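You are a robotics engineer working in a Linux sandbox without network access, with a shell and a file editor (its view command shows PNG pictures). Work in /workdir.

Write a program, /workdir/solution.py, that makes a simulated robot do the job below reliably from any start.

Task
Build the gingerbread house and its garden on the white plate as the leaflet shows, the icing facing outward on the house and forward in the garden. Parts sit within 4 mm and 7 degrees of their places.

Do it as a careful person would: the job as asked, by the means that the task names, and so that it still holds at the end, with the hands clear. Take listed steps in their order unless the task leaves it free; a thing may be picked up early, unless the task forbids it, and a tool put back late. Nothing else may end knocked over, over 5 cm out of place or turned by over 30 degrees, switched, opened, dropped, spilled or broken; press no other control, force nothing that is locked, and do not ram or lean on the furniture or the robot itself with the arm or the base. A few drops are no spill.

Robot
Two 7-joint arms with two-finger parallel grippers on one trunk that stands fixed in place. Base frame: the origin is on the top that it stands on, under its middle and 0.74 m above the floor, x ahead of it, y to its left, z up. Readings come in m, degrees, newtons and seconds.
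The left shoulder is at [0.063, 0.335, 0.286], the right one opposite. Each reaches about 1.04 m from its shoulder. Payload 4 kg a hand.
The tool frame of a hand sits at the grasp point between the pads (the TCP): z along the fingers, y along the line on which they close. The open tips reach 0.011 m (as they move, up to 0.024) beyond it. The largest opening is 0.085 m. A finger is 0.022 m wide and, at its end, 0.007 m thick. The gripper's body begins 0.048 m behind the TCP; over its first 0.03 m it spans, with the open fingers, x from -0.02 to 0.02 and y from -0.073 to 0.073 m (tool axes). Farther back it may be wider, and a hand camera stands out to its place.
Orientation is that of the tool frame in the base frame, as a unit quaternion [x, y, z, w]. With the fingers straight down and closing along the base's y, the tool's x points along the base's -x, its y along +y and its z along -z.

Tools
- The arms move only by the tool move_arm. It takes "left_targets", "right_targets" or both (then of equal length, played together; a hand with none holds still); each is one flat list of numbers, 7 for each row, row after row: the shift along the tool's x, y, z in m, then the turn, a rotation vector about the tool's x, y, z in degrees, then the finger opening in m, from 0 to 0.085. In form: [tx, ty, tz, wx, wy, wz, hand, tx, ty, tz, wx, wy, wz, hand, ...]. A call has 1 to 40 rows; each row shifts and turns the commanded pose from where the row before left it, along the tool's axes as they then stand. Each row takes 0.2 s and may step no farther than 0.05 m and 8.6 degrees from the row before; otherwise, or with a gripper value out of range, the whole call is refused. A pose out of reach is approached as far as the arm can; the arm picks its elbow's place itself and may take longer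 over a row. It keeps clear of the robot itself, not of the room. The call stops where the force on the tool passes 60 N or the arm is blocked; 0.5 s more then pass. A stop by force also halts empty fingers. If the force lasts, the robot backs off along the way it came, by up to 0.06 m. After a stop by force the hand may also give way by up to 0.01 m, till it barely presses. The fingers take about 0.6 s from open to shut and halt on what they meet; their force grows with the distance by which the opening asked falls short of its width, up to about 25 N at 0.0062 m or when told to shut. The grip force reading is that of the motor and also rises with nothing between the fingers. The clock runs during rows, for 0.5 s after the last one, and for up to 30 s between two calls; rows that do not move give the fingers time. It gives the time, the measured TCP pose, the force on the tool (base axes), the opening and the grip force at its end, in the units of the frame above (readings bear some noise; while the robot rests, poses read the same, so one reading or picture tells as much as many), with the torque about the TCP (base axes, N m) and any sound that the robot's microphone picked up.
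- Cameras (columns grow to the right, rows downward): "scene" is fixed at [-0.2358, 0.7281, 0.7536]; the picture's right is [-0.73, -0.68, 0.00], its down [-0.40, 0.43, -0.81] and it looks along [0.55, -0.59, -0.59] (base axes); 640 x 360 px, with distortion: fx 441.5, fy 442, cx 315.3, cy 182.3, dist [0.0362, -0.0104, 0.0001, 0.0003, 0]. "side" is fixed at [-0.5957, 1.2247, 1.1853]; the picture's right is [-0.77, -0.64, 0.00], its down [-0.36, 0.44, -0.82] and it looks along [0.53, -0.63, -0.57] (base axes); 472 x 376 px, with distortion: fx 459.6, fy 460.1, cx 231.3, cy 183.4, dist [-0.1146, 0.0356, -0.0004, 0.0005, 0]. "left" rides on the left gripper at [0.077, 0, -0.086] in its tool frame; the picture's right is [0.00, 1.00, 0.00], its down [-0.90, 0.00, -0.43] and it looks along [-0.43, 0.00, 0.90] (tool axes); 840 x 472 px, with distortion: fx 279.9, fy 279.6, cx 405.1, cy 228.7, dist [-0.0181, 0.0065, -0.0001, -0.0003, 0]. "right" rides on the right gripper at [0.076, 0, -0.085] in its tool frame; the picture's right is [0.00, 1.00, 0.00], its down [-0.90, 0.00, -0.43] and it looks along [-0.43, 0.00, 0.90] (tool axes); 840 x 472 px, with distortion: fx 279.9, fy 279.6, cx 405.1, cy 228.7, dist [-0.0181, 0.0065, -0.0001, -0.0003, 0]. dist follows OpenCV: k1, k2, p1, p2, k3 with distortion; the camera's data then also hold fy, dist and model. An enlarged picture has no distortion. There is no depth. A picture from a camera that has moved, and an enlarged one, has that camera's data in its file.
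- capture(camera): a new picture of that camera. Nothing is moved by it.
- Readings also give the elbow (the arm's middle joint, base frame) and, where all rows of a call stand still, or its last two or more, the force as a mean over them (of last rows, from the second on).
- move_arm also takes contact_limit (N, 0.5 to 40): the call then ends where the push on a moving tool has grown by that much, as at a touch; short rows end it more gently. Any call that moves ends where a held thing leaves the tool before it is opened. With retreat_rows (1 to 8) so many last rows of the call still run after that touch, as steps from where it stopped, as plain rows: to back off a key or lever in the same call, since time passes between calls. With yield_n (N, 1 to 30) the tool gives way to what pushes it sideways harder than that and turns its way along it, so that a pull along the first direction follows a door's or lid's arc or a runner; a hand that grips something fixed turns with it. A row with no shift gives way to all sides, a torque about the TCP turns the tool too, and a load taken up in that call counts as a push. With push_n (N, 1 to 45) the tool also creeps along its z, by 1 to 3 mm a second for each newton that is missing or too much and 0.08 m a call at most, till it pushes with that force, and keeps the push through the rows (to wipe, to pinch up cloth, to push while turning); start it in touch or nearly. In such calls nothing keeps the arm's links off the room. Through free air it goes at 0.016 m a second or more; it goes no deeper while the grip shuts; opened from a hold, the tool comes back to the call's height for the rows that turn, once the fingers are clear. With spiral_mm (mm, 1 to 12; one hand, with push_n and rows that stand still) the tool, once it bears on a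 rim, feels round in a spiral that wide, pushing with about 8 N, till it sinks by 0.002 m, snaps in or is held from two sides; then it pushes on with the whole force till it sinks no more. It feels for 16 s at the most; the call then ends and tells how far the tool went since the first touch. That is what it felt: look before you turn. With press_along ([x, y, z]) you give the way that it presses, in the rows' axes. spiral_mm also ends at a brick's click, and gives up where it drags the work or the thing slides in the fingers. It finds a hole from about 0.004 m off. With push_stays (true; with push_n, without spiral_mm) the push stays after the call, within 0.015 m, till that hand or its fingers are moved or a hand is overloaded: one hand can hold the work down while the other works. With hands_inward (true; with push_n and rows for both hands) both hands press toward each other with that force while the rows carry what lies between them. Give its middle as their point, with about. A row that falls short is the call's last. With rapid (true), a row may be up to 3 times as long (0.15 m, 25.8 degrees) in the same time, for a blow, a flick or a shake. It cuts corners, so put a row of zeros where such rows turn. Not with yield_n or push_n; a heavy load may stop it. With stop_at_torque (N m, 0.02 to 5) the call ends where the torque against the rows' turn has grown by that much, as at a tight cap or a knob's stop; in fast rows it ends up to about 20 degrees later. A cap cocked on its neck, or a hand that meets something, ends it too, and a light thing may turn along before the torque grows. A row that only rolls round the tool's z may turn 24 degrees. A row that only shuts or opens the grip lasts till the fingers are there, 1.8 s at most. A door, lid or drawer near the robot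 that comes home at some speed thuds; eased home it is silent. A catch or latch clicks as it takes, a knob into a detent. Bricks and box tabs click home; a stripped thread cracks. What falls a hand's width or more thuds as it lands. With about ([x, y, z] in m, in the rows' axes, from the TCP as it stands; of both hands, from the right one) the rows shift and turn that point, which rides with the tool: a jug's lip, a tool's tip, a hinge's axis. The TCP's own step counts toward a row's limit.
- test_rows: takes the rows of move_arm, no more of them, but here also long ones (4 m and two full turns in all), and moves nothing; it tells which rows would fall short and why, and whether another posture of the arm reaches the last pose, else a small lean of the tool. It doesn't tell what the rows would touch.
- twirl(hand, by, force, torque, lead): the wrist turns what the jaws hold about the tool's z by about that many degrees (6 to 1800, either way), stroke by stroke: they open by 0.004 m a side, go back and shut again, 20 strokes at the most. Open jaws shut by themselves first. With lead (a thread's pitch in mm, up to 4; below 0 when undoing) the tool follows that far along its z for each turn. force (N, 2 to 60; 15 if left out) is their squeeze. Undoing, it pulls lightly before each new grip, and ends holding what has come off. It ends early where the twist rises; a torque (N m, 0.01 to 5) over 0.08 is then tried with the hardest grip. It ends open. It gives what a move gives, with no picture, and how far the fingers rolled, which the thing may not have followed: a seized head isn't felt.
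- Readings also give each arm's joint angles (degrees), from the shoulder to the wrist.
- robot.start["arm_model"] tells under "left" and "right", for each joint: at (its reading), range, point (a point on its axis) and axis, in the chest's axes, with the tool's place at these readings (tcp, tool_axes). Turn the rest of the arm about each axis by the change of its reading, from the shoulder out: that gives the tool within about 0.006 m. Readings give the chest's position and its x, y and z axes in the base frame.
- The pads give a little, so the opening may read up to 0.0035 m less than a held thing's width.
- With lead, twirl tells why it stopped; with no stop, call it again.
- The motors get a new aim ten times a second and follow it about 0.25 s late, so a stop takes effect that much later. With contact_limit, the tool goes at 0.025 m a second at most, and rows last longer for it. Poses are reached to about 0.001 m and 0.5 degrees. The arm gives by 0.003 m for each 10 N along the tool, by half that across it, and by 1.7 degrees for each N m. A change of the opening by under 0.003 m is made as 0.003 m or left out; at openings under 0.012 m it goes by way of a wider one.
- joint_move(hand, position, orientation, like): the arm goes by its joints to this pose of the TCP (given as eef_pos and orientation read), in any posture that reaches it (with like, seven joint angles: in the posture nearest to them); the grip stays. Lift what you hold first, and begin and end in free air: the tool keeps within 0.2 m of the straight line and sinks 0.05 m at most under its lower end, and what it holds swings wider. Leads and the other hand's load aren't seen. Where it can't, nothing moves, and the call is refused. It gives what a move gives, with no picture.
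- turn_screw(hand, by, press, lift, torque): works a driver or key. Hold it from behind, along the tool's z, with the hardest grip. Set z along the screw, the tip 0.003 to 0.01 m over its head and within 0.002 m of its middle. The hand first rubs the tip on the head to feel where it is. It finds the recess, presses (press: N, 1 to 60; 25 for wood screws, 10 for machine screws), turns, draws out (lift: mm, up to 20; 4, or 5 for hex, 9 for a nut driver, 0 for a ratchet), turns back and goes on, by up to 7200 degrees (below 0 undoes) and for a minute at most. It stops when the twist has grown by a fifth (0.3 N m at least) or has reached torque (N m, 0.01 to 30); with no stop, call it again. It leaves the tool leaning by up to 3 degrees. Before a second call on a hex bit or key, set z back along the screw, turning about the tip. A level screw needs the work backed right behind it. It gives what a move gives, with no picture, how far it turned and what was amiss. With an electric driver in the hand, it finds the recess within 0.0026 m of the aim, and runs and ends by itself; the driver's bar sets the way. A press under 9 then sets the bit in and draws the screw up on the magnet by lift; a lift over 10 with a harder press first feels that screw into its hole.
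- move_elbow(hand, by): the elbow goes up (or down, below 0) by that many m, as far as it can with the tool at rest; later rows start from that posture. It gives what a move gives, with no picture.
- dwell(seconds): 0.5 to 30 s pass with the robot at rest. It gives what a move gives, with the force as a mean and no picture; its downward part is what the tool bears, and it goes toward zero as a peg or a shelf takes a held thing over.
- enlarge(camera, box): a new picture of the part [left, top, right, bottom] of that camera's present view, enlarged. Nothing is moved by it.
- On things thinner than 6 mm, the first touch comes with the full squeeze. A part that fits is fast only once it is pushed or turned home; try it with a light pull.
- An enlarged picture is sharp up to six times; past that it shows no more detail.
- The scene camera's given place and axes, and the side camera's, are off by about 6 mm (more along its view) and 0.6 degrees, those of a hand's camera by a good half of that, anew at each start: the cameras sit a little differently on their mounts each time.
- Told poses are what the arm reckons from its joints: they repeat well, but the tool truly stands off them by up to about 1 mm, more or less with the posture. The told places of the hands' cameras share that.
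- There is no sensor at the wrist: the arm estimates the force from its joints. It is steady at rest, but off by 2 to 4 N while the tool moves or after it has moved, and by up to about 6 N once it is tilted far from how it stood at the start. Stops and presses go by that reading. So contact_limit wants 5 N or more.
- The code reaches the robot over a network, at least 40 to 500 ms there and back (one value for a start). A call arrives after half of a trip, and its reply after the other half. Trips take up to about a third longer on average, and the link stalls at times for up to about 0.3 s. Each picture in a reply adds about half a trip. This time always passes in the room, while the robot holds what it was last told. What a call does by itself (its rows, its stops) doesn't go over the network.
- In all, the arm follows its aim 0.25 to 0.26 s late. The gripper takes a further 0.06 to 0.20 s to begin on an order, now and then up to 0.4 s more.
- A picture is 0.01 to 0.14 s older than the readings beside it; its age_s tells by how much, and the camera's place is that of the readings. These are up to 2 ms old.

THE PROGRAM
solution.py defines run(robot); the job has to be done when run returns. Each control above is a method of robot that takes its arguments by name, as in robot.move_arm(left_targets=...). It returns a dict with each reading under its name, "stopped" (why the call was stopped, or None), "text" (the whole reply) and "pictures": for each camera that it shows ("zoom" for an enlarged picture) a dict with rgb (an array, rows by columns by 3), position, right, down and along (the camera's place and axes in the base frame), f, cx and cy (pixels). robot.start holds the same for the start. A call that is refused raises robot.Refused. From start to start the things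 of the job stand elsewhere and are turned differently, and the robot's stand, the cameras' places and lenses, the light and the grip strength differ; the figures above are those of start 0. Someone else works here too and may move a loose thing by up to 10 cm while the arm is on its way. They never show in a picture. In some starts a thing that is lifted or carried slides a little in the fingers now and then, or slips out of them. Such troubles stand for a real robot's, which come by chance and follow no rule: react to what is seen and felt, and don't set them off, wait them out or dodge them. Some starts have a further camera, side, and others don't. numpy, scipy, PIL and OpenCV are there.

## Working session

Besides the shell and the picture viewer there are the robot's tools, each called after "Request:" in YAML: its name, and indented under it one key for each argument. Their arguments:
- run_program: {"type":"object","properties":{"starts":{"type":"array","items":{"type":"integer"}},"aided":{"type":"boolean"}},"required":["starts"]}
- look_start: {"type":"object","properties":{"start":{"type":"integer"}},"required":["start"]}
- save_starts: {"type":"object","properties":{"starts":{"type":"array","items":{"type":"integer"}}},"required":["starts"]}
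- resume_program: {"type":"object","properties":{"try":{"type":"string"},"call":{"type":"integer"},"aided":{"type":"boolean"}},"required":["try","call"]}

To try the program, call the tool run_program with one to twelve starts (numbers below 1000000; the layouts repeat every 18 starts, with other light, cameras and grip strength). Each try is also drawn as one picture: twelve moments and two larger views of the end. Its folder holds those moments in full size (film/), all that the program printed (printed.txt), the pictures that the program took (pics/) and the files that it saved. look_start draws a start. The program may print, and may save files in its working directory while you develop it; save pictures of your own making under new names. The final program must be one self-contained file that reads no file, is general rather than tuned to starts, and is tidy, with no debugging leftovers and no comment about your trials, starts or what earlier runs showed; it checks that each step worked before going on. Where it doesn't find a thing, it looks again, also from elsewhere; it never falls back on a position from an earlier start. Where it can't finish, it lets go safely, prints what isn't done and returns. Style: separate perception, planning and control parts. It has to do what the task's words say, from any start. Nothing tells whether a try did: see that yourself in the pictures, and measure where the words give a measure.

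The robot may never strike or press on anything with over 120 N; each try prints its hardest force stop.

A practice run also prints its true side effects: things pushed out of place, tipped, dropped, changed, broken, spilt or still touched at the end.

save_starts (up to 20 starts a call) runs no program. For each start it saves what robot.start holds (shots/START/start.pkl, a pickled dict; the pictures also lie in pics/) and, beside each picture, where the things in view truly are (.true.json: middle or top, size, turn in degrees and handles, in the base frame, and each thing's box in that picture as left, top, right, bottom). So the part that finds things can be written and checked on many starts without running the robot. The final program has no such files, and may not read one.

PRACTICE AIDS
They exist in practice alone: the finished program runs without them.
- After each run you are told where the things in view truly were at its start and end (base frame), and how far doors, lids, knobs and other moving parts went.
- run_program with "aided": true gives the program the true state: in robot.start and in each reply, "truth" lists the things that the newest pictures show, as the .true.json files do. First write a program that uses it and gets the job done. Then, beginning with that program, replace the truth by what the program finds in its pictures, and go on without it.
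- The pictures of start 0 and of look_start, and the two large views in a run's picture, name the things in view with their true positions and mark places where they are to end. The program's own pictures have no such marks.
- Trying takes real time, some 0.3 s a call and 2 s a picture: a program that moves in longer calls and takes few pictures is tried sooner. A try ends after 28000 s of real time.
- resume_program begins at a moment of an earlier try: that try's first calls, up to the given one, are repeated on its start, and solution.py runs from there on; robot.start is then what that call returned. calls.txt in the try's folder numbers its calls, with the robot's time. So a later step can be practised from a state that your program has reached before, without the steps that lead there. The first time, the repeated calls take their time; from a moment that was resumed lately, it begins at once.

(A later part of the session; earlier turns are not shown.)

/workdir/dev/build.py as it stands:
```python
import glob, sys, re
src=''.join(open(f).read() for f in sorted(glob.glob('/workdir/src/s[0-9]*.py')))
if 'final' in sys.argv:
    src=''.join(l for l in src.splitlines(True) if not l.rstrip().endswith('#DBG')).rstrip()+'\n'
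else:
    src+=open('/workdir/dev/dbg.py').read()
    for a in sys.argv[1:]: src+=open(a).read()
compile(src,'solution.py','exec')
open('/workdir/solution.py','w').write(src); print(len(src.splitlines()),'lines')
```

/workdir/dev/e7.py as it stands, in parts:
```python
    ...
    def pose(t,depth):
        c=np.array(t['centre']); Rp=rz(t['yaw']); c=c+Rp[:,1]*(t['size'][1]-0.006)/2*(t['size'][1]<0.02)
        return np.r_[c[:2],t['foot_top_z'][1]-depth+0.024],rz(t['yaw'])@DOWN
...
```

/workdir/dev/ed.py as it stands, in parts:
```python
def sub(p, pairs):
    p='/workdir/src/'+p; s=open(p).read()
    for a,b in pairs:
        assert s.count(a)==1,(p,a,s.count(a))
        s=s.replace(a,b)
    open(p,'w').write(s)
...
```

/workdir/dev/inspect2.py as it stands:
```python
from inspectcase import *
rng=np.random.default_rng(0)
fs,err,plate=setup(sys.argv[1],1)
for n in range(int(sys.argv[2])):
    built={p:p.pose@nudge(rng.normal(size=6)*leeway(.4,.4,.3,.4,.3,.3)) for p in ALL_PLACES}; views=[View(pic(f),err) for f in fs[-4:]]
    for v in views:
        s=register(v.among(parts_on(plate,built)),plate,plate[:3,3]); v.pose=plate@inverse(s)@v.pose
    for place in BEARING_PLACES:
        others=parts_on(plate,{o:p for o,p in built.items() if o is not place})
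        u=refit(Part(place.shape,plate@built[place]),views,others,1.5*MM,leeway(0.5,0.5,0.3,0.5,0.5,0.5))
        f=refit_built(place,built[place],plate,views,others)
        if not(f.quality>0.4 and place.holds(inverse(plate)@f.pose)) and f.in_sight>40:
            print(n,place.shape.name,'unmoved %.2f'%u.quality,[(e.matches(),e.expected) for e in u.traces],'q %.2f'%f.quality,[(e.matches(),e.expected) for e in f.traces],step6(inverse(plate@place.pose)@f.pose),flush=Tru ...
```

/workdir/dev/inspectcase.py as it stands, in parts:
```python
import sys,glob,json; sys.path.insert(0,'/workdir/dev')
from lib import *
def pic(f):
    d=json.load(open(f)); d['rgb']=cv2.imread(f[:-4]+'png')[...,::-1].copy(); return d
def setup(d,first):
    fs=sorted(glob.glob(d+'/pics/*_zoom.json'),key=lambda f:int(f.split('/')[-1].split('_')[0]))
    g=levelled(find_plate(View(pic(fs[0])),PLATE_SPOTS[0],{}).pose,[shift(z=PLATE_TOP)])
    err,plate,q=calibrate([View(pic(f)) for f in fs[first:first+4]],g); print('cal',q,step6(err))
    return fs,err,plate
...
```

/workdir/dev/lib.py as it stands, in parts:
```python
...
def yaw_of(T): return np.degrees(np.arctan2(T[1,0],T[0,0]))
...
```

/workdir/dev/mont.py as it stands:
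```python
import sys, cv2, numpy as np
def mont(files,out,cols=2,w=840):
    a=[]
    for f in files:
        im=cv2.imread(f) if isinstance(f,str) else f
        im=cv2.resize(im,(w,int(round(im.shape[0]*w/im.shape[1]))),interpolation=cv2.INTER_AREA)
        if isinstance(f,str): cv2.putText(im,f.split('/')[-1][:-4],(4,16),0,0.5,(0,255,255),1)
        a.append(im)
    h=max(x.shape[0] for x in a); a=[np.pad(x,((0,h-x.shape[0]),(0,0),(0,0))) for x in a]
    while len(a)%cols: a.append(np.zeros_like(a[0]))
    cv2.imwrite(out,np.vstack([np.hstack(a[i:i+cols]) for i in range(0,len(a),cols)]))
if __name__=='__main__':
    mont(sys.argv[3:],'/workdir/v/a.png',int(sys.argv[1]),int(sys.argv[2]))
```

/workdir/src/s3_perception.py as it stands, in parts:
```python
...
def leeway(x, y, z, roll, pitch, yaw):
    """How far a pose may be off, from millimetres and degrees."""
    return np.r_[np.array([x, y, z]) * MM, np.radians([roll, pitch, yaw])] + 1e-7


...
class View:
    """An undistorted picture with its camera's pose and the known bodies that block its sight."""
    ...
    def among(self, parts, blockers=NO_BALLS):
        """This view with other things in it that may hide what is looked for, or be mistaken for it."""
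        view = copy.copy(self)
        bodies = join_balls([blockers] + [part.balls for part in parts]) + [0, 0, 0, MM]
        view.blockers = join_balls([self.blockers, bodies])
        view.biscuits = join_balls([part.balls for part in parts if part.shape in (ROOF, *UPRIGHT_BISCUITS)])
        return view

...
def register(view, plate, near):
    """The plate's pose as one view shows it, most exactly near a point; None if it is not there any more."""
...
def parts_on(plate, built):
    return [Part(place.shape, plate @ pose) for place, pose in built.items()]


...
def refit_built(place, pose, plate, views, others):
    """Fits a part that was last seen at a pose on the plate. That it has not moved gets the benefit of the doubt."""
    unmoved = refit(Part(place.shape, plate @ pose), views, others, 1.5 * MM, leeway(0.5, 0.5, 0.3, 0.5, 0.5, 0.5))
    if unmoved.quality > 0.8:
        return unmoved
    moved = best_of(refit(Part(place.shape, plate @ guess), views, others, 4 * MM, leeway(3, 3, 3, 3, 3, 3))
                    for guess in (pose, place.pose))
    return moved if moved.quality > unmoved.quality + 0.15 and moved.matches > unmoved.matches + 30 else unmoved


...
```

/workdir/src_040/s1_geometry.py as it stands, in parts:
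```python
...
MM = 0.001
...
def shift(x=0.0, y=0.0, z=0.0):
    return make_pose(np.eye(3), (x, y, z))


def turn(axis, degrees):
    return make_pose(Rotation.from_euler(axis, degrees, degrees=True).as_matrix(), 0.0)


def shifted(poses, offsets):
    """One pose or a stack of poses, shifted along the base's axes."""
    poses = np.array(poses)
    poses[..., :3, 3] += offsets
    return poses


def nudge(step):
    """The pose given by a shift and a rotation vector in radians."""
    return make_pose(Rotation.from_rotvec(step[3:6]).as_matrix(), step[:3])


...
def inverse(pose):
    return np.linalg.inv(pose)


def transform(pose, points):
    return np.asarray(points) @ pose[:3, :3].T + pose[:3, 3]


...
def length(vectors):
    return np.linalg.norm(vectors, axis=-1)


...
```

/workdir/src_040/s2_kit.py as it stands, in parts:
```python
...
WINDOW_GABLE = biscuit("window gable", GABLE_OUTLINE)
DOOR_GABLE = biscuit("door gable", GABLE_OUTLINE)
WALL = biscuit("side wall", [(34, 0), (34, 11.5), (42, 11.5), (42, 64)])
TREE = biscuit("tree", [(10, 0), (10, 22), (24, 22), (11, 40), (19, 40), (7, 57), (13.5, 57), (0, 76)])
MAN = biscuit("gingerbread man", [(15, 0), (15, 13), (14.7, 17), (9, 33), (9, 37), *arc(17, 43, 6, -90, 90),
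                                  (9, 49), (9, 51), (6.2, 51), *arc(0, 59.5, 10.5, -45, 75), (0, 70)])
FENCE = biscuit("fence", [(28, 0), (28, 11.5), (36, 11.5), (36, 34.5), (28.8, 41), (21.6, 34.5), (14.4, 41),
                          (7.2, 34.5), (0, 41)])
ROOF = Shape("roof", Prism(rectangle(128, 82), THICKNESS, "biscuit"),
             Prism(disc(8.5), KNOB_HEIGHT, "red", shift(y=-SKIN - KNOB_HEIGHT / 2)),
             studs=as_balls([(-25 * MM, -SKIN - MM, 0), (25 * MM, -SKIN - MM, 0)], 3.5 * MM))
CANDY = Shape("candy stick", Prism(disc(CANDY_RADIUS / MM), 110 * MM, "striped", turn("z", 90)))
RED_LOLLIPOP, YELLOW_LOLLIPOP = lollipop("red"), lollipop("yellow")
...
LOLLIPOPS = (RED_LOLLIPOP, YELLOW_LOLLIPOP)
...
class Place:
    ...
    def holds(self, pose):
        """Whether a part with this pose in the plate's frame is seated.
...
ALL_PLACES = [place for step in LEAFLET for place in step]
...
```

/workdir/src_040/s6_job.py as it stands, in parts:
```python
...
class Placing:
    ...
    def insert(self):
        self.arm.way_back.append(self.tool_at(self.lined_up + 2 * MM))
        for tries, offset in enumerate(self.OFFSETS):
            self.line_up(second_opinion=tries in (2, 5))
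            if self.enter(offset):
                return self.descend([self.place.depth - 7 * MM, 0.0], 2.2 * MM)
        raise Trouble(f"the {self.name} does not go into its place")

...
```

Request:
resume_program:
  try: "040_start161"
  call: 470

```text
start 161: the program ran to its end; ended at 880 s after 9 calls; force stops 0; side effects: gb yellow is still touched; picture: runs/044_start161/film.png
truly, at the start (base frame, m): building plate middle [0.268, 0.017, 0.008], turned -23.0 degrees; door gable middle [0.368, 0.384, 0.063], turned -90.0 degrees; window gable middle [0.443, 0.384, 0.063], turned -90.0 degrees; side wall biscuit middle [0.299, 0.384, 0.037], turned -90.0 degrees; side wall biscuit middle [0.234, 0.384, 0.037], turned -90.0 degrees; biscuit tree middle [0.421, -0.221, 0.043], turned -93.0 degrees; biscuit tree middle [0.417, -0.306, 0.043], turned -93.0 degrees; gingerbread man middle [0.413, -0.391, 0.04], turned -93.0 degrees; biscuit fence middle [0.243, -0.218, 0.026], turned -93.0 degrees; biscuit fence middle [0.328, -0.222, 0.026], turned -93.0 degrees; roof biscuit middle [0.411, 0.249, 0.016], turned -90.0 degrees; roof biscuit middle [0.267, 0.249, 0.016], turned -90.0 degrees; candy stick middle [0.279, -0.395, 0.021], turned -93.0 degrees; red lollipop middle [0.3, -0.329, 0.014], turned -40.0 degrees; yellow lollipop middle [0.248, -0.318, 0.042], turned -93.0 degrees; yellow t-shirt middle [0.589, 0.03, 0.04], its own corners (two of the hem, then the upper outer ends) [[0.508, 0.035, 0.007], [0.584, 0.053, 0.006], [0.605, -0.068, 0.006], [0.528, 0.103, 0.008]], the middle of its top edge [0.681, -0.023, 0.007], 17% lying open
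truly, at the end (base frame, m): building plate middle [0.268, 0.017, 0.008], turned -23.0 degrees; window gable middle [0.299, 0.086, 0.063], turned 157.0 degrees; side wall biscuit middle [0.237, 0.061, 0.037], turned -113.0 degrees; biscuit tree middle [0.2, 0.1, 0.043], turned -23.0 degrees; biscuit tree middle [0.376, 0.024, 0.043], turned -23.0 degrees; gingerbread man middle [0.413, -0.391, 0.04], turned -93.0 degrees; biscuit fence middle [0.243, -0.218, 0.026], turned -93.0 degrees; biscuit fence middle [0.328, -0.222, 0.026], turned -93.0 degrees; roof biscuit middle [0.314, 0.027, 0.099], turned 156.0 degrees; roof biscuit middle [0.244, 0.058, 0.099], turned -24.0 degrees; candy stick middle [0.28, 0.043, 0.126], turned -24.0 degrees; red lollipop middle [0.309, -0.335, 0.014], turned -65.0 degrees; yellow lollipop middle [0.248, -0.318, 0.042], turned -93.0 degrees; blue biscuit tray middle [0.324, -0.302, 0.01], turned -93.0 degrees
[ 864 c0]    grip 24.8 -> 25.0 0.0 N
[ 866 c0]    grip 24.1 -> 25.0 0.0 N
[ 868 c0]    grip 24.1 -> 25.0 0.0 N
[ 870 c0]    grip 24.1 -> 25.0 0.0 N
[ 872 c0]    grip 24.1 -> 25.0 0.0 N
[ 874 c0]    grip 24.1 -> 25.0 0.2 N
[ 876 c0]    grip 23.9 -> 23.8 0.1 N
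[ 878 c0]    grip 22.9 -> 23.0 1.4 N
[ 880 c0]    grip 22.4 -> 23.0 2.9 N
True
```

```bash
cd /workdir; cp runs/040_start161/solution.py solution.py; cd dev; python3 inspect2.py ../runs/040_start161 20
```

```text
cal 0.9784509681449094 [-2.46 -1.85  2.74 -0.27  0.15 -0.05]
```

```bash
cd /workdir/dev; cat > /tmp/e.py <<'EOF'
import sys; sys.path.insert(0,'/workdir/dev')
from ed import *
sub('s3_perception.py',[('''    return moved if moved.quality > unmoved.quality + 0.15 and moved.matches > unmoved.matches + 30 else unmoved
''','''    credible = moved.matches > unmoved.matches + 30 or place.holds(inverse(plate) @ moved.pose)
    return moved if credible and moved.quality > unmoved.quality + 0.15 else unmoved
''')])
EOF
python3 /tmp/e.py; cat > inspect3.py <<'EOF'
from inspectcase import *
import dataclasses
rng=np.random.default_rng(0)
for d in sys.argv[1:]:
    fs,err,plate=setup(d,1)
    if plate[1,3]<0: fs,err,plate=setup(d,5)
    def flagged(place,built,views,pose):
        others=parts_on(plate,{o:p for o,p in built.items() if o.pose is not place.pose and o is not real})
        f=refit_built(place,pose,plate,views,others)
        return not(f.quality>0.4 and place.holds(inverse(plate)@f.pose)) and f.in_sight>40,f
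    alarms=[];caught=[]
    for n in range(4):
        built={p:p.pose@nudge(rng.normal(size=6)*leeway(.3,.3,.3,.3,.3,.3)) for p in ALL_PLACES}; views=[View(pic(f),err) for f in fs[-4:]]
        for v in views:
            s=register(v.among(parts_on(plate,built)),plate,plate[:3,3]); v.pose=plate@inverse(s)@v.pose
        for real in ALL_PLACES:
            if real.shape in LOLLIPOPS: continue
            bad,f=flagged(real,built,views,built[real])
            if bad: alarms.append((real.shape.name,round(f.quality,2),f.in_sight))
            if n==0 and real.shape is not WALL:
                low=dataclasses.replace(real,pose=shifted(real.pose,-5*MM*real.way_out))
                caught.append(real.shape.name[:4]+':'+'Y-'[not flagged(low,built,views,low.pose)[0]])
    print(d[-8:],'false alarms',alarms,'| 5 mm high caught',' '.join(caught),flush=True)
EOF
(python3 inspect3.py ../runs/040_start16[1-5] > /tmp/a.txt 2>&1 &) ; python3 inspect3.py ../runs/040_start16[6-9] ../runs/040_start170 > /tmp/b.txt 2>&1; sleep 15; grep -hv "^cal" /tmp/a.txt /tmp/b.txt
```

```text
start161 false alarms [] | 5 mm high caught wind:- door:- roof:Y roof:Y cand:Y tree:Y tree:Y fenc:Y fenc:Y ging:Y
start162 false alarms [] | 5 mm high caught wind:- door:- roof:- roof:- cand:Y tree:Y tree:Y fenc:Y fenc:Y ging:Y
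start163 false alarms [] | 5 mm high caught wind:- door:- roof:- roof:- cand:Y tree:Y tree:Y fenc:Y fenc:Y ging:Y
start164 false alarms [] | 5 mm high caught wind:- door:- roof:- roof:- cand:Y tree:Y tree:Y fenc:Y fenc:Y ging:Y
start165 false alarms [] | 5 mm high caught wind:- door:- roof:Y roof:Y cand:Y tree:Y tree:Y fenc:Y fenc:Y ging:Y
start166 false alarms [] | 5 mm high caught wind:- door:- roof:- roof:- cand:Y tree:Y tree:Y fenc:Y fenc:Y ging:Y
start167 false alarms [] | 5 mm high caught wind:- door:- roof:- roof:- cand:Y tree:Y tree:Y fenc:Y fenc:Y ging:Y
start168 false alarms [] | 5 mm high caught wind:- door:- roof:Y roof:- cand:Y tree:Y tree:Y fenc:Y fenc:Y ging:Y
start169 false alarms [] | 5 mm high caught wind:- door:- roof:- roof:- cand:Y tree:Y tree:Y fenc:Y fenc:Y ging:Y
start170 false alarms [] | 5 mm high caught wind:- door:- roof:Y roof:- cand:Y tree:Y tree:Y fenc:Y fenc:Y ging:Y
```

```bash
cd /workdir; cp -r src src_045; python3 dev/build.py final; python3 - <<'EOF'
import importlib.util,re,sys
s=open('/workdir/solution.py').read()
print('long lines',[i+1 for i,l in enumerate(s.splitlines()) if len(l)>120])
print(re.findall(r'.*(?:DBG|(?<!np\.)\blog\(|\bkeep\(|_D\[|truth|open\(|pickle|trial|start \d).*',s))
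sp=importlib.util.spec_from_file_location('s','/workdir/solution.py'); m=importlib.util.module_from_spec(sp); sys.modules['s']=m; sp.loader.exec_module(m); print(m.run)
EOF
diff runs/040_start161/solution.py solution.py
```

```text
2152 lines
long lines []
[]
<function run at 0x7f85a4b5d4e0>
608a609,612
>     def matches(self):
>         return sum(edges.matches() for edges in self.traces)
> 
>     @property
611c615
<         return sum(edges.matches() for edges in self.traces) / max(self.in_sight, 20)
---
>         return self.matches / max(self.in_sight, 20)
814c818,819
<     return moved if moved.quality > unmoved.quality + 0.15 else unmoved
---
>     credible = moved.matches > unmoved.matches + 30 or place.holds(inverse(plate) @ moved.pose)
>     return moved if credible and moved.quality > unmoved.quality + 0.15 else unmoved
1544,1545c1549,1550
<         The parts are brittle, so the opening asked stays within a millimetre of the narrowest that has been read.
<         The jaws stop a little differently each time, so they shut anew until they press about as hard as they can.
---
>         The parts are brittle, so the opening asked stays within a millimetre of the narrowest that has been read,
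>         unless the jaws keep stalling there in free air. They shut anew until they press about as hard as they can.
1547c1552
<         narrowest, touches, misses = grip.width + 2.2 * MM, 0, 0
---
>         narrowest, touches, misses, stalls = grip.width + 2.2 * MM, 0, 0, 0
1550c1555
<             asked = max(asked, narrowest - 0.9 * MM, grip.least)
---
>             asked = max(asked, narrowest - (0.9 if stalls < 5 else 1.15) * MM, grip.least)
1553a1559
>             stalls = 0 if self.gap < narrowest or self.squeeze > WEAK_GRIP / 4 else stalls + 1
```

Request:
run_program:
  starts: [171,172,173,174,175,176,177,178,179,180]

```text
start 171: the program ran to its end; ended at 1429 s after 799 calls; force stops 0; side effects: none; picture: runs/045_start171/film.png
truly, at the start (base frame, m): building plate middle [0.275, 0.008, 0.008], turned -82.0 degrees; door gable middle [0.368, 0.384, 0.063], turned -90.0 degrees; window gable middle [0.443, 0.384, 0.063], turned -90.0 degrees; side wall biscuit middle [0.299, 0.384, 0.037], turned -90.0 degrees; side wall biscuit middle [0.234, 0.384, 0.037], turned -90.0 degrees; biscuit tree middle [0.403, -0.212, 0.043], turned -91.0 degrees; biscuit tree middle [0.401, -0.297, 0.043], turned -91.0 degrees; gingerbread man middle [0.4, -0.382, 0.04], turned -91.0 degrees; biscuit fence middle [0.224, -0.214, 0.026], turned -91.0 degrees; biscuit fence middle [0.309, -0.215, 0.026], turned -91.0 degrees; roof biscuit middle [0.411, 0.249, 0.016], turned -90.0 degrees; roof biscuit middle [0.267, 0.249, 0.016], turned -90.0 degrees; candy stick middle [0.266, -0.39, 0.021], turned -91.0 degrees; red lollipop middle [0.369, -0.26, 0.014], turned -77.0 degrees; yellow lollipop middle [0.232, -0.314, 0.042], turned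 -91.0 degrees; yellow t-shirt middle [0.589, 0.03, 0.04], its own corners (two of the hem, then the upper outer ends) [[0.508, 0.035, 0.007], [0.584, 0.053, 0.006], [0.605, -0.068, 0.006], [0.528, 0.103, 0.008]], the middle of its top edge [0.681, -0.023, 0.007], 17% lying open
truly, at the end (base frame, m): building plate middle [0.275, 0.008, 0.008], turned -82.0 degrees; door gable middle [0.255, 0.005, 0.063], turned -82.0 degrees; window gable middle [0.35, 0.018, 0.063], turned 98.0 degrees; side wall biscuit middle [0.309, -0.035, 0.037], turned 8.0 degrees; side wall biscuit middle [0.296, 0.057, 0.037], turned -172.0 degrees; biscuit tree middle [0.337, -0.08, 0.043], turned -82.0 degrees; biscuit tree middle [0.31, 0.11, 0.043], turned -82.0 degrees; gingerbread man middle [0.196, -0.003, 0.04], turned -81.0 degrees; biscuit fence middle [0.208, -0.076, 0.026], turned -82.0 degrees; biscuit fence middle [0.187, 0.069, 0.026], turned -81.0 degrees; roof biscuit middle [0.297, 0.049, 0.099], turned -82.0 degrees; roof biscuit middle [0.308, -0.026, 0.099], turned 98.0 degrees; candy stick middle [0.302, 0.011, 0.126], turned -82.0 degrees; red lollipop middle [0.241, 0.102, 0.042], turned -34.0 degrees; yellow lollipop middle [0.27, -0.095, 0.042], turned -95.0 degrees; leaflet middle [0.59, 0.41, 0.133], turned -90.0 degrees
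Setback: the roof is not where it was
The house and its garden are built.

start 172: the program ran to its end; ended at 1307 s after 783 calls; force stops 0; side effects: none; picture: runs/045_start172/film.png
truly, at the start (base frame, m): building plate middle [0.23, -0.028, 0.008], turned 91.0 degrees; door gable middle [0.318, 0.334, 0.063], turned -90.0 degrees; window gable middle [0.393, 0.334, 0.063], turned -90.0 degrees; side wall biscuit middle [0.249, 0.334, 0.037], turned -90.0 degrees; side wall biscuit middle [0.184, 0.334, 0.037], turned -90.0 degrees; biscuit tree middle [0.383, -0.281, 0.043], turned -94.0 degrees; biscuit tree middle [0.377, -0.366, 0.043], turned -94.0 degrees; gingerbread man middle [0.372, -0.45, 0.04], turned -94.0 degrees; biscuit fence middle [0.204, -0.274, 0.026], turned -94.0 degrees; biscuit fence middle [0.289, -0.28, 0.026], turned -94.0 degrees; roof biscuit middle [0.361, 0.199, 0.016], turned -90.0 degrees; roof biscuit middle [0.217, 0.199, 0.016], turned -90.0 degrees; candy stick middle [0.238, -0.452, 0.021], turned -94.0 degrees; red lollipop middle [0.253, -0.3, 0.014], turned -148.0 degrees; yellow lollipop middle [0.208, -0.375, 0.042], turned -94.0 degrees; yellow t-shirt middle [0.539, -0.02, 0.04], its own corners (two of the hem, then the upper outer ends) [[0.458, -0.015, 0.007], [0.534, 0.003, 0.006], [0.555, -0.118, 0.006], [0.478, 0.053, 0.008]], the middle of its top edge [0.631, -0.073, 0.007], 17% lying open
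truly, at the end (base frame, m): building plate middle [0.23, -0.028, 0.008], turned 91.0 degrees; door gable middle [0.249, -0.028, 0.063], turned 91.0 degrees; window gable middle [0.154, -0.03, 0.063], turned -89.0 degrees; side wall biscuit middle [0.201, 0.018, 0.037], turned -179.0 degrees; side wall biscuit middle [0.202, -0.075, 0.037], turned 1.0 degrees; biscuit tree middle [0.183, -0.125, 0.043], turned 91.0 degrees; biscuit tree middle [0.179, 0.067, 0.043], turned 91.0 degrees; gingerbread man middle [0.309, -0.027, 0.04], turned 92.0 degrees; biscuit fence middle [0.309, -0.1, 0.026], turned 91.0 degrees; biscuit fence middle [0.306, 0.046, 0.026], turned 91.0 degrees; roof biscuit middle [0.202, -0.067, 0.099], turned 91.0 degrees; roof biscuit middle [0.2, 0.009, 0.099], turned -89.0 degrees; candy stick middle [0.202, -0.029, 0.126], turned -89.0 degrees; red lollipop middle [0.254, -0.127, 0.042], turned 110.0 degrees; yellow lollipop middle [0.248, 0.07, 0.042], turned -93.0 degrees; leaflet middle [0.547, 0.356, 0.133], turned -90.0 degrees
The house and its garden are built.

start 173: the program ran to its end; ended at 1505 s after 810 calls; force stops 0; side effects: none; picture: runs/045_start173/film.png
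truly, at the start (base frame, m): building plate middle [0.211, -0.05, 0.008], turned 102.0 degrees; door gable middle [0.318, 0.334, 0.063], turned -90.0 degrees; window gable middle [0.393, 0.334, 0.063], turned -90.0 degrees; side wall biscuit middle [0.249, 0.334, 0.037], turned -90.0 degrees; side wall biscuit middle [0.184, 0.334, 0.037], turned -90.0 degrees; biscuit tree middle [0.381, -0.274, 0.043], turned -90.0 degrees; biscuit tree middle [0.38, -0.359, 0.043], turned -90.0 degrees; gingerbread man middle [0.38, -0.444, 0.04], turned -90.0 degrees; biscuit fence middle [0.202, -0.278, 0.026], turned -90.0 degrees; biscuit fence middle [0.287, -0.278, 0.026], turned -90.0 degrees; roof biscuit middle [0.361, 0.199, 0.016], turned -90.0 degrees; roof biscuit middle [0.217, 0.199, 0.016], turned -90.0 degrees; candy stick middle [0.246, -0.453, 0.021], turned -90.0 degrees; red lollipop middle [0.341, -0.355, 0.014], turned 138.0 degrees; yellow lollipop middle [0.211, -0.378, 0.042], turned -90.0 degrees; yellow t-shirt middle [0.539, -0.02, 0.04], its own corners (two of the hem, then the upper outer ends) [[0.458, -0.015, 0.007], [0.534, 0.003, 0.006], [0.555, -0.118, 0.006], [0.478, 0.053, 0.008]], the middle of its top edge [0.631, -0.073, 0.007], 17% lying open
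truly, at the end (base frame, m): building plate middle [0.211, -0.05, 0.008], turned 102.0 degrees; door gable middle [0.23, -0.045, 0.063], turned 102.0 degrees; window gable middle [0.137, -0.066, 0.063], turned -78.0 degrees; side wall biscuit middle [0.174, -0.01, 0.037], turned -167.0 degrees; side wall biscuit middle [0.194, -0.101, 0.037], turned 12.0 degrees; biscuit tree middle [0.184, -0.154, 0.043], turned 102.0 degrees; biscuit tree middle [0.143, 0.034, 0.043], turned 102.0 degrees; gingerbread man middle [0.289, -0.033, 0.04], turned 102.0 degrees; biscuit fence middle [0.303, -0.104, 0.026], turned 103.0 degrees; biscuit fence middle [0.272, 0.038, 0.026], turned 102.0 degrees; roof biscuit middle [0.192, -0.093, 0.099], turned 103.0 degrees; roof biscuit middle [0.175, -0.018, 0.099], turned -77.0 degrees; candy stick middle [0.184, -0.056, 0.126], turned -78.0 degrees; red lollipop middle [0.251, -0.142, 0.042], turned -150.0 degrees; yellow lollipop middle [0.21, 0.05, 0.042], turned -91.0 degrees; leaflet middle [0.54, 0.36, 0.133], turned -90.0 degrees
The house and its garden are built.

start 174: the program ran to its end; ended at 1328 s after 776 calls; force stops 0; side effects: none; picture: runs/045_start174/film.png
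truly, at the start (base frame, m): building plate middle [0.324, -0.04, 0.008], turned -98.0 degrees; door gable middle [0.368, 0.334, 0.063], turned -90.0 degrees; window gable middle [0.443, 0.334, 0.063], turned -90.0 degrees; side wall biscuit middle [0.299, 0.334, 0.037], turned -90.0 degrees; side wall biscuit middle [0.234, 0.334, 0.037], turned -90.0 degrees; biscuit tree middle [0.41, -0.264, 0.043], turned -87.0 degrees; biscuit tree middle [0.414, -0.349, 0.043], turned -87.0 degrees; gingerbread man middle [0.418, -0.434, 0.04], turned -87.0 degrees; biscuit fence middle [0.232, -0.277, 0.026], turned -87.0 degrees; biscuit fence middle [0.316, -0.273, 0.026], turned -87.0 degrees; roof biscuit middle [0.411, 0.199, 0.016], turned -90.0 degrees; roof biscuit middle [0.267, 0.199, 0.016], turned -90.0 degrees; candy stick middle [0.284, -0.45, 0.021], turned -87.0 degrees; red lollipop middle [0.368, -0.377, 0.014], turned 72.0 degrees; yellow lollipop middle [0.246, -0.376, 0.042], turned -87.0 degrees; yellow t-shirt middle [0.589, -0.02, 0.04], its own corners (two of the hem, then the upper outer ends) [[0.508, -0.015, 0.007], [0.584, 0.003, 0.006], [0.605, -0.118, 0.006], [0.528, 0.053, 0.008]], the middle of its top edge [0.681, -0.073, 0.007], 17% lying open
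truly, at the end (base frame, m): building plate middle [0.324, -0.04, 0.008], turned -98.0 degrees; door gable middle [0.305, -0.037, 0.063], turned -98.0 degrees; window gable middle [0.399, -0.051, 0.063], turned 82.0 degrees; side wall biscuit middle [0.359, 0.002, 0.037], turned 172.0 degrees; side wall biscuit middle [0.346, -0.09, 0.037], turned -8.0 degrees; biscuit tree middle [0.358, -0.142, 0.043], turned -99.0 degrees; biscuit tree middle [0.387, 0.048, 0.043], turned -98.0 degrees; gingerbread man middle [0.246, -0.028, 0.04], turned -98.0 degrees; biscuit fence middle [0.236, -0.101, 0.026], turned -99.0 degrees; biscuit fence middle [0.258, 0.044, 0.026], turned -98.0 degrees; roof biscuit middle [0.346, -0.082, 0.099], turned 82.0 degrees; roof biscuit middle [0.358, -0.007, 0.099], turned -98.0 degrees; candy stick middle [0.352, -0.044, 0.126], turned -98.0 degrees; red lollipop middle [0.319, 0.06, 0.042], turned -32.0 degrees; yellow lollipop middle [0.29, -0.134, 0.042], turned 103.0 degrees
The house and its garden are built.

start 175: the program ran to its end; ended at 1281 s after 773 calls; force stops 0; side effects: none; picture: runs/045_start175/film.png
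truly, at the start (base frame, m): building plate middle [0.271, -0.059, 0.008], turned 2.0 degrees; door gable middle [0.318, 0.334, 0.063], turned -90.0 degrees; window gable middle [0.393, 0.334, 0.063], turned -90.0 degrees; side wall biscuit middle [0.249, 0.334, 0.037], turned -90.0 degrees; side wall biscuit middle [0.184, 0.334, 0.037], turned -90.0 degrees; biscuit tree middle [0.382, -0.277, 0.043], turned -95.0 degrees; biscuit tree middle [0.374, -0.361, 0.043], turned -95.0 degrees; gingerbread man middle [0.367, -0.446, 0.04], turned -95.0 degrees; biscuit fence middle [0.204, -0.266, 0.026], turned -95.0 degrees; biscuit fence middle [0.288, -0.273, 0.026], turned -95.0 degrees; roof biscuit middle [0.361, 0.199, 0.016], turned -90.0 degrees; roof biscuit middle [0.217, 0.199, 0.016], turned -90.0 degrees; candy stick middle [0.233, -0.444, 0.021], turned -95.0 degrees; red lollipop middle [0.315, -0.345, 0.013], turned -119.0 degrees; yellow lollipop middle [0.205, -0.366, 0.042], turned -95.0 degrees; yellow t-shirt middle [0.539, -0.02, 0.04], its own corners (two of the hem, then the upper outer ends) [[0.458, -0.015, 0.007], [0.534, 0.003, 0.006], [0.555, -0.118, 0.006], [0.478, 0.053, 0.008]], the middle of its top edge [0.631, -0.073, 0.007], 17% lying open
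truly, at the end (base frame, m): building plate middle [0.271, -0.059, 0.008], turned 2.0 degrees; door gable middle [0.271, -0.078, 0.063], turned 2.0 degrees; window gable middle [0.268, 0.017, 0.063], turned -178.0 degrees; side wall biscuit middle [0.316, -0.029, 0.037], turned 92.0 degrees; side wall biscuit middle [0.223, -0.032, 0.037], turned -88.0 degrees; biscuit tree middle [0.173, -0.014, 0.043], turned 2.0 degrees; biscuit tree middle [0.365, -0.006, 0.043], turned 2.0 degrees; gingerbread man middle [0.273, -0.138, 0.04], turned 1.0 degrees; biscuit fence middle [0.201, -0.139, 0.026], turned 3.0 degrees; biscuit fence middle [0.346, -0.134, 0.026], turned 2.0 degrees; roof biscuit middle [0.308, -0.029, 0.099], turned -178.0 degrees; roof biscuit middle [0.231, -0.032, 0.099], turned 2.0 degrees; candy stick middle [0.27, -0.031, 0.126], turned 2.0 degrees; red lollipop middle [0.171, -0.082, 0.042], turned 134.0 degrees; yellow lollipop middle [0.369, -0.075, 0.042], turned -126.0 degrees; leaflet middle [0.552, 0.358, 0.133], turned -91.0 degrees
The house and its garden are built.

start 176: the program ran to its end; ended at 1350 s after 751 calls; force stops 0; side effects: none; picture: runs/045_start176/film.png
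truly, at the start (base frame, m): building plate middle [0.249, -0.051, 0.008], turned -90.0 degrees; door gable middle [0.368, 0.334, 0.063], turned -90.0 degrees; window gable middle [0.443, 0.334, 0.063], turned -90.0 degrees; side wall biscuit middle [0.299, 0.334, 0.037], turned -90.0 degrees; side wall biscuit middle [0.234, 0.334, 0.037], turned -90.0 degrees; biscuit tree middle [0.385, -0.26, 0.043], turned -90.0 degrees; biscuit tree middle [0.385, -0.345, 0.043], turned -90.0 degrees; gingerbread man middle [0.386, -0.43, 0.04], turned -90.0 degrees; biscuit fence middle [0.206, -0.266, 0.026], turned -90.0 degrees; biscuit fence middle [0.291, -0.265, 0.026], turned -90.0 degrees; roof biscuit middle [0.411, 0.199, 0.016], turned -90.0 degrees; roof biscuit middle [0.267, 0.199, 0.016], turned -90.0 degrees; candy stick middle [0.252, -0.44, 0.021], turned -90.0 degrees; red lollipop middle [0.351, -0.316, 0.013], turned -136.0 degrees; yellow lollipop middle [0.217, -0.366, 0.042], turned -90.0 degrees; yellow t-shirt middle [0.589, -0.02, 0.04], its own corners (two of the hem, then the upper outer ends) [[0.508, -0.015, 0.007], [0.584, 0.003, 0.006], [0.605, -0.118, 0.006], [0.528, 0.053, 0.008]], the middle of its top edge [0.681, -0.073, 0.007], 17% lying open
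truly, at the end (base frame, m): building plate middle [0.249, -0.051, 0.008], turned -90.0 degrees; door gable middle [0.229, -0.051, 0.063], turned -90.0 degrees; window gable middle [0.325, -0.052, 0.063], turned 90.0 degrees; side wall biscuit middle [0.278, -0.005, 0.037], turned -180.0 degrees; side wall biscuit middle [0.277, -0.098, 0.037], turned 0.0 degrees; biscuit tree middle [0.298, 0.044, 0.043], turned -90.0 degrees; biscuit tree middle [0.297, -0.147, 0.043], turned -90.0 degrees; gingerbread man middle [0.17, -0.052, 0.04], turned -90.0 degrees; biscuit fence middle [0.171, -0.124, 0.026], turned -90.0 degrees; biscuit fence middle [0.171, 0.021, 0.026], turned -90.0 degrees; roof biscuit middle [0.277, -0.09, 0.099], turned 90.0 degrees; roof biscuit middle [0.278, -0.013, 0.099], turned -90.0 degrees; candy stick middle [0.278, -0.051, 0.126], turned -90.0 degrees; red lollipop middle [0.229, 0.047, 0.042], turned 48.0 degrees; yellow lollipop middle [0.229, -0.147, 0.042], turned 124.0 degrees; leaflet middle [0.59, 0.36, 0.133], turned -90.0 degrees
The house and its garden are built.

start 177: the program ran to its end; ended at 1258 s after 770 calls; force stops 0; side effects: none; picture: runs/045_start177/film.png
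truly, at the start (base frame, m): building plate middle [0.278, -0.076, 0.008], turned 12.0 degrees; door gable middle [0.368, 0.284, 0.063], turned -90.0 degrees; window gable middle [0.443, 0.284, 0.063], turned -90.0 degrees; side wall biscuit middle [0.299, 0.284, 0.037], turned -90.0 degrees; side wall biscuit middle [0.234, 0.284, 0.037], turned -90.0 degrees; biscuit tree middle [0.428, -0.313, 0.043], turned -88.0 degrees; biscuit tree middle [0.431, -0.398, 0.043], turned -88.0 degrees; gingerbread man middle [0.433, -0.483, 0.04], turned -88.0 degrees; biscuit fence middle [0.249, -0.324, 0.026], turned -88.0 degrees; biscuit fence middle [0.334, -0.321, 0.026], turned -88.0 degrees; roof biscuit middle [0.411, 0.149, 0.016], turned -90.0 degrees; roof biscuit middle [0.267, 0.149, 0.016], turned -90.0 degrees; candy stick middle [0.3, -0.498, 0.021], turned -88.0 degrees; red lollipop middle [0.388, -0.429, 0.014], turned 60.0 degrees; yellow lollipop middle [0.263, -0.424, 0.042], turned -88.0 degrees; yellow t-shirt middle [0.589, -0.07, 0.04], its own corners (two of the hem, then the upper outer ends) [[0.508, -0.065, 0.007], [0.584, -0.047, 0.006], [0.605, -0.168, 0.006], [0.528, 0.003, 0.008]], the middle of its top edge [0.681, -0.123, 0.007], 17% lying open
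truly, at the end (base frame, m): building plate middle [0.278, -0.076, 0.008], turned 12.0 degrees; door gable middle [0.282, -0.095, 0.063], turned 12.0 degrees; window gable middle [0.262, -0.002, 0.063], turned -168.0 degrees; side wall biscuit middle [0.227, -0.058, 0.037], turned -78.0 degrees; side wall biscuit middle [0.318, -0.039, 0.037], turned 102.0 degrees; biscuit tree middle [0.362, -0.008, 0.043], turned 12.0 degrees; biscuit tree middle [0.174, -0.048, 0.043], turned 12.0 degrees; gingerbread man middle [0.295, -0.153, 0.04], turned 11.0 degrees; biscuit fence middle [0.222, -0.167, 0.026], turned 12.0 degrees; biscuit fence middle [0.366, -0.136, 0.026], turned 12.0 degrees; roof biscuit middle [0.235, -0.056, 0.099], turned 12.0 degrees; roof biscuit middle [0.31, -0.04, 0.099], turned -168.0 degrees; candy stick middle [0.272, -0.049, 0.126], turned 12.0 degrees; red lollipop middle [0.187, -0.116, 0.042], turned 15.0 degrees; yellow lollipop middle [0.376, -0.077, 0.042], turned -90.0 degrees; blue biscuit tray middle [0.336, -0.402, 0.01], turned -88.0 degrees
The house and its garden are built.

start 178: the program ran to its end; ended at 1527 s after 782 calls; force stops 0; side effects: none; picture: runs/045_start178/film.png
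truly, at the start (base frame, m): building plate middle [0.266, 0.011, 0.008], turned -68.0 degrees; door gable middle [0.368, 0.384, 0.063], turned -90.0 degrees; window gable middle [0.443, 0.384, 0.063], turned -90.0 degrees; side wall biscuit middle [0.299, 0.384, 0.037], turned -90.0 degrees; side wall biscuit middle [0.234, 0.384, 0.037], turned -90.0 degrees; biscuit tree middle [0.399, -0.239, 0.043], turned -96.0 degrees; biscuit tree middle [0.391, -0.323, 0.043], turned -96.0 degrees; gingerbread man middle [0.382, -0.408, 0.04], turned -96.0 degrees; biscuit fence middle [0.221, -0.225, 0.026], turned -96.0 degrees; biscuit fence middle [0.306, -0.234, 0.026], turned -96.0 degrees; roof biscuit middle [0.411, 0.249, 0.016], turned -90.0 degrees; roof biscuit middle [0.267, 0.249, 0.016], turned -90.0 degrees; candy stick middle [0.248, -0.404, 0.021], turned -96.0 degrees; red lollipop middle [0.278, -0.371, 0.014], turned -91.0 degrees; yellow lollipop middle [0.221, -0.326, 0.042], turned -96.0 degrees; yellow t-shirt middle [0.589, 0.03, 0.04], its own corners (two of the hem, then the upper outer ends) [[0.508, 0.035, 0.007], [0.584, 0.053, 0.006], [0.605, -0.068, 0.006], [0.528, 0.103, 0.008]], the middle of its top edge [0.681, -0.023, 0.007], 17% lying open
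truly, at the end (base frame, m): building plate middle [0.266, 0.012, 0.008], turned -68.0 degrees; door gable middle [0.247, 0.004, 0.063], turned -68.0 degrees; window gable middle [0.336, 0.04, 0.063], turned 112.0 degrees; side wall biscuit middle [0.309, -0.021, 0.037], turned 22.0 degrees; side wall biscuit middle [0.275, 0.065, 0.037], turned -158.0 degrees; biscuit tree middle [0.347, -0.059, 0.043], turned -68.0 degrees; biscuit tree middle [0.275, 0.119, 0.043], turned -68.0 degrees; gingerbread man middle [0.192, -0.018, 0.04], turned -68.0 degrees; biscuit fence middle [0.221, -0.085, 0.026], turned -68.0 degrees; biscuit fence middle [0.166, 0.051, 0.026], turned -68.0 degrees; roof biscuit middle [0.306, -0.013, 0.099], turned 112.0 degrees; roof biscuit middle [0.278, 0.058, 0.099], turned -68.0 degrees; candy stick middle [0.292, 0.022, 0.126], turned 112.0 degrees; red lollipop middle [0.211, 0.095, 0.042], turned 169.0 degrees; yellow lollipop middle [0.283, -0.087, 0.042], turned -116.0 degrees; leaflet middle [0.601, 0.411, 0.133], turned -91.0 degrees
The house and its garden are built.

start 179: the program ran to its end; ended at 1544 s after 834 calls; force stops 0; side effects: none; picture: runs/045_start179/film.png
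truly, at the start (base frame, m): building plate middle [0.268, 0.017, 0.008], turned -23.0 degrees; door gable middle [0.368, 0.384, 0.063], turned -90.0 degrees; window gable middle [0.443, 0.384, 0.063], turned -90.0 degrees; side wall biscuit middle [0.299, 0.384, 0.037], turned -90.0 degrees; side wall biscuit middle [0.234, 0.384, 0.037], turned -90.0 degrees; biscuit tree middle [0.421, -0.221, 0.043], turned -93.0 degrees; biscuit tree middle [0.417, -0.306, 0.043], turned -93.0 degrees; gingerbread man middle [0.413, -0.391, 0.04], turned -93.0 degrees; biscuit fence middle [0.243, -0.218, 0.026], turned -93.0 degrees; biscuit fence middle [0.328, -0.222, 0.026], turned -93.0 degrees; roof biscuit middle [0.411, 0.249, 0.016], turned -90.0 degrees; roof biscuit middle [0.267, 0.249, 0.016], turned -90.0 degrees; candy stick middle [0.279, -0.395, 0.021], turned -93.0 degrees; red lollipop middle [0.3, -0.329, 0.014], turned -40.0 degrees; yellow lollipop middle [0.248, -0.318, 0.042], turned -93.0 degrees; yellow t-shirt middle [0.589, 0.03, 0.04], its own corners (two of the hem, then the upper outer ends) [[0.508, 0.035, 0.007], [0.584, 0.053, 0.006], [0.605, -0.068, 0.006], [0.528, 0.103, 0.008]], the middle of its top edge [0.681, -0.023, 0.007], 17% lying open
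truly, at the end (base frame, m): building plate middle [0.268, 0.017, 0.008], turned -23.0 degrees; door gable middle [0.261, -0.001, 0.063], turned -23.0 degrees; window gable middle [0.298, 0.086, 0.063], turned 157.0 degrees; side wall biscuit middle [0.322, 0.025, 0.037], turned 66.0 degrees; side wall biscuit middle [0.237, 0.061, 0.037], turned -114.0 degrees; biscuit tree middle [0.199, 0.1, 0.043], turned -23.0 degrees; biscuit tree middle [0.375, 0.024, 0.043], turned -23.0 degrees; gingerbread man middle [0.237, -0.056, 0.04], turned -24.0 degrees; biscuit fence middle [0.304, -0.083, 0.026], turned -23.0 degrees; biscuit fence middle [0.171, -0.026, 0.026], turned -24.0 degrees; roof biscuit middle [0.245, 0.058, 0.099], turned -23.0 degrees; roof biscuit middle [0.314, 0.027, 0.099], turned 157.0 degrees; candy stick middle [0.279, 0.042, 0.126], turned -23.0 degrees; red lollipop middle [0.17, 0.037, 0.042], turned -101.0 degrees; yellow lollipop middle [0.35, -0.04, 0.042], turned -26.0 degrees; leaflet middle [0.59, 0.41, 0.133], turned -90.0 degrees
Setback: the roof is not where it was
The house and its garden are built.

start 180: the program ran to its end; ended at 1299 s after 776 calls; force stops 0; side effects: none; picture: runs/045_start180/film.png
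truly, at the start (base frame, m): building plate middle [0.184, -0.012, 0.008], turned -90.0 degrees; door gable middle [0.318, 0.384, 0.063], turned -90.0 degrees; window gable middle [0.393, 0.384, 0.063], turned -90.0 degrees; side wall biscuit middle [0.249, 0.384, 0.037], turned -90.0 degrees; side wall biscuit middle [0.184, 0.384, 0.037], turned -90.0 degrees; biscuit tree middle [0.373, -0.221, 0.043], turned -90.0 degrees; biscuit tree middle [0.373, -0.306, 0.043], turned -90.0 degrees; gingerbread man middle [0.374, -0.391, 0.04], turned -90.0 degrees; biscuit fence middle [0.194, -0.227, 0.026], turned -90.0 degrees; biscuit fence middle [0.279, -0.227, 0.026], turned -90.0 degrees; roof biscuit middle [0.361, 0.249, 0.016], turned -90.0 degrees; roof biscuit middle [0.217, 0.249, 0.016], turned -90.0 degrees; candy stick middle [0.24, -0.402, 0.021], turned -90.0 degrees; red lollipop middle [0.336, -0.347, 0.014], turned 131.0 degrees; yellow lollipop middle [0.205, -0.327, 0.042], turned -90.0 degrees; yellow t-shirt middle [0.539, 0.03, 0.04], its own corners (two of the hem, then the upper outer ends) [[0.458, 0.035, 0.007], [0.534, 0.053, 0.006], [0.555, -0.068, 0.006], [0.478, 0.103, 0.008]], the middle of its top edge [0.631, -0.023, 0.007], 17% lying open
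truly, at the end (base frame, m): building plate middle [0.184, -0.012, 0.008], turned -90.0 degrees; door gable middle [0.165, -0.012, 0.063], turned -91.0 degrees; window gable middle [0.26, -0.013, 0.063], turned 90.0 degrees; side wall biscuit middle [0.213, 0.034, 0.037], turned 180.0 degrees; side wall biscuit middle [0.213, -0.059, 0.037], turned 0.0 degrees; biscuit tree middle [0.233, -0.108, 0.043], turned -90.0 degrees; biscuit tree middle [0.233, 0.083, 0.043], turned -90.0 degrees; gingerbread man middle [0.105, -0.012, 0.04], turned -90.0 degrees; biscuit fence middle [0.106, -0.085, 0.026], turned -90.0 degrees; biscuit fence middle [0.107, 0.062, 0.026], turned -90.0 degrees; roof biscuit middle [0.212, -0.051, 0.099], turned 89.0 degrees; roof biscuit middle [0.213, 0.026, 0.099], turned -91.0 degrees; candy stick middle [0.214, -0.012, 0.126], turned -91.0 degrees; red lollipop middle [0.162, 0.085, 0.042], turned -41.0 degrees; yellow lollipop middle [0.164, -0.11, 0.042], turned 173.0 degrees; leaflet middle [0.54, 0.41, 0.133], turned -90.0 degrees
The house and its garden are built.
```

```bash
cd /workdir; cat > dev/endcheck.py <<'EOF'
import sys; sys.path.insert(0,'/workdir/dev')
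from lib import *
# plate; door; window; wall x2; tree x2; man; fence x2; roof x2; candy; red; yellow   (x y z turn)
D={171:"275 8 8 -82;255 5 63 -82;350 18 63 98;309 -35 37 8;296 57 37 -172;337 -80 43 -82;310 110 43 -82;196 -3 40 -81;208 -76 26 -82;187 69 26 -81;297 49 99 -82;308 -26 99 98;302 11 126 -82;241 102 42 0;270 -95 42 0",
172:"230 -28 8 91;249 -28 63 91;154 -30 63 -89;201 18 37 -179;202 -75 37 1;183 -125 43 91;179 67 43 91;309 -27 40 92;309 -100 26 91;306 46 26 91;202 -67 99 91;200 9 99 -89;202 -29 126 -89;254 -127 42 0;248 70 42 0",
173:"211 -50 8 102;230 -45 63 102;137 -66 63 -78;174 -10 37 -167;194 -101 37 12;184 -154 43 102;143 34 43 102;289 -33 40 102;303 -104 26 103;272 38 26 102;192 -93 99 103;175 -18 99 -77;184 -56 126 -78;251 -142 42 0;210 50 42 0",
174:"324 -40 8 -98;305 -37 63 -98;399 -51 63 82;359 2 37 172;346 -90 37 -8;358 -142 43 -99;387 48 43 -98;246 -28 40 -98;236 -101 26 -99;258 44 26 -98;346 -82 99 82;358 -7 99 -98;352 -44 126 -98;319 60 42 0;290 -134 42 0",
175:"271 -59 8 2;271 -78 63 2;268 17 63 -178;316 -29 37 92;223 -32 37 -88;173 -14 43 2;365 -6 43 2;273 -138 40 1;201 -139 26 3;346 -134 26 2;308 -29 99 -178;231 -32 99 2;270 -31 126 2;171 -82 42 0;369 -75 42 0",
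176:"249 -51 8 -90;229 -51 63 -90;325 -52 63 90;278 -5 37 -180;277 -98 37 0;298 44 43 -90;297 -147 43 -90;170 -52 40 -90;171 -124 26 -90;171 21 26 -90;277 -90 99 90;278 -13 99 -90;278 -51 126 -90;229 47 42 0;229 -147 42 0",
177:"278 -76 8 12;282 -95 63 12;262 -2 63 -168;227 -58 37 -78;318 -39 37 102;362 -8 43 12;174 -48 43 12;295 -153 40 11;222 -167 26 12;366 -136 26 12;235 -56 99 12;310 -40 99 -168;272 -49 126 12;187 -116 42 0;376 -77 42 0",
178:"266 12 8 -68;247 4 63 -68;336 40 63 112;309 -21 37 22;275 65 37 -158;347 -59 43 -68;275 119 43 -68;192 -18 40 -68;221 -85 26 -68;166 51 26 -68;306 -13 99 112;278 58 99 -68;292 22 126 112;211 95 42 0;283 -87 42 0",
179:"268 17 8 -23;261 -1 63 -23;298 86 63 157;322 25 37 66;237 61 37 -114;199 100 43 -23;375 24 43 -23;237 -56 40 -24;304 -83 26 -23;171 -26 26 -24;245 58 99 -23;314 27 99 157;279 42 126 -23;170 37 42 0;350 -40 42 0",
180:"184 -12 8 -90;165 -12 63 -91;260 -13 63 90;213 34 37 180;213 -59 37 0;233 -108 43 -90;233 83 43 -90;105 -12 40 -90;106 -85 26 -90;107 62 26 -90;212 -51 99 89;213 26 99 -91;214 -12 126 -91;162 85 42 0;164 -110 42 0"}
shapes=[DOOR_GABLE,WINDOW_GABLE,WALL,WALL,TREE,TREE,MAN,FENCE,FENCE,ROOF,ROOF,CANDY,RED_LOLLIPOP,YELLOW_LOLLIPOP]
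worst={}
for k,s in D.items():
    r=np.array([list(map(float,x.split())) for x in s.split(';')]); P=shift(*r[0,:2]*MM)@turn('z',r[0,3])
    for sh,row in zip(shapes,r[1:]):
        p=transform(inverse(P),row[:3]*MM)[:2]/MM
        pl=min((q for q in ALL_PLACES if q.shape is sh),key=lambda q:length(transform(q.pose,sh.centre)[:2]/MM-p))
        c=transform(pl.pose,sh.centre)[:2]/MM
        if sh is ROOF: c=np.array([np.sign(c[0])*38,c[1]])
        per=180 if sh in (ROOF,CANDY) else 360; want=0 if per==180 else yaw_of(pl.pose)
        a=0 if sh in LOLLIPOPS else abs((row[3]-r[0,3]-want+per/2)%per-per/2)
        w=worst.setdefault(sh.name,[0,0]); w[0]=max(w[0],length(p-c)); w[1]=max(w[1],a)
for n,w in worst.items(): print('%-16s worst %.1f mm %.0f deg'%(n,*w))
EOF
python3 dev/endcheck.py; python3 dev/mont.py 4 450 $(for s in 171 172 173 174 175 176 177 178 179 180; do ls runs/045_start$s/pics/*_zoom.png | sort -t/ -k4 -n | tail -3 | head -1; done)
```

```text
door gable       worst 2.1 mm 1 deg
window gable     worst 1.8 mm 0 deg
side wall        worst 1.1 mm 1 deg
tree             worst 2.2 mm 1 deg
gingerbread man  worst 1.9 mm 1 deg
fence            worst 1.4 mm 1 deg
roof             worst 1.4 mm 1 deg
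candy stick      worst 2.0 mm 1 deg
red lollipop     worst 2.8 mm 0 deg
yellow lollipop  worst 3.4 mm 0 deg
```

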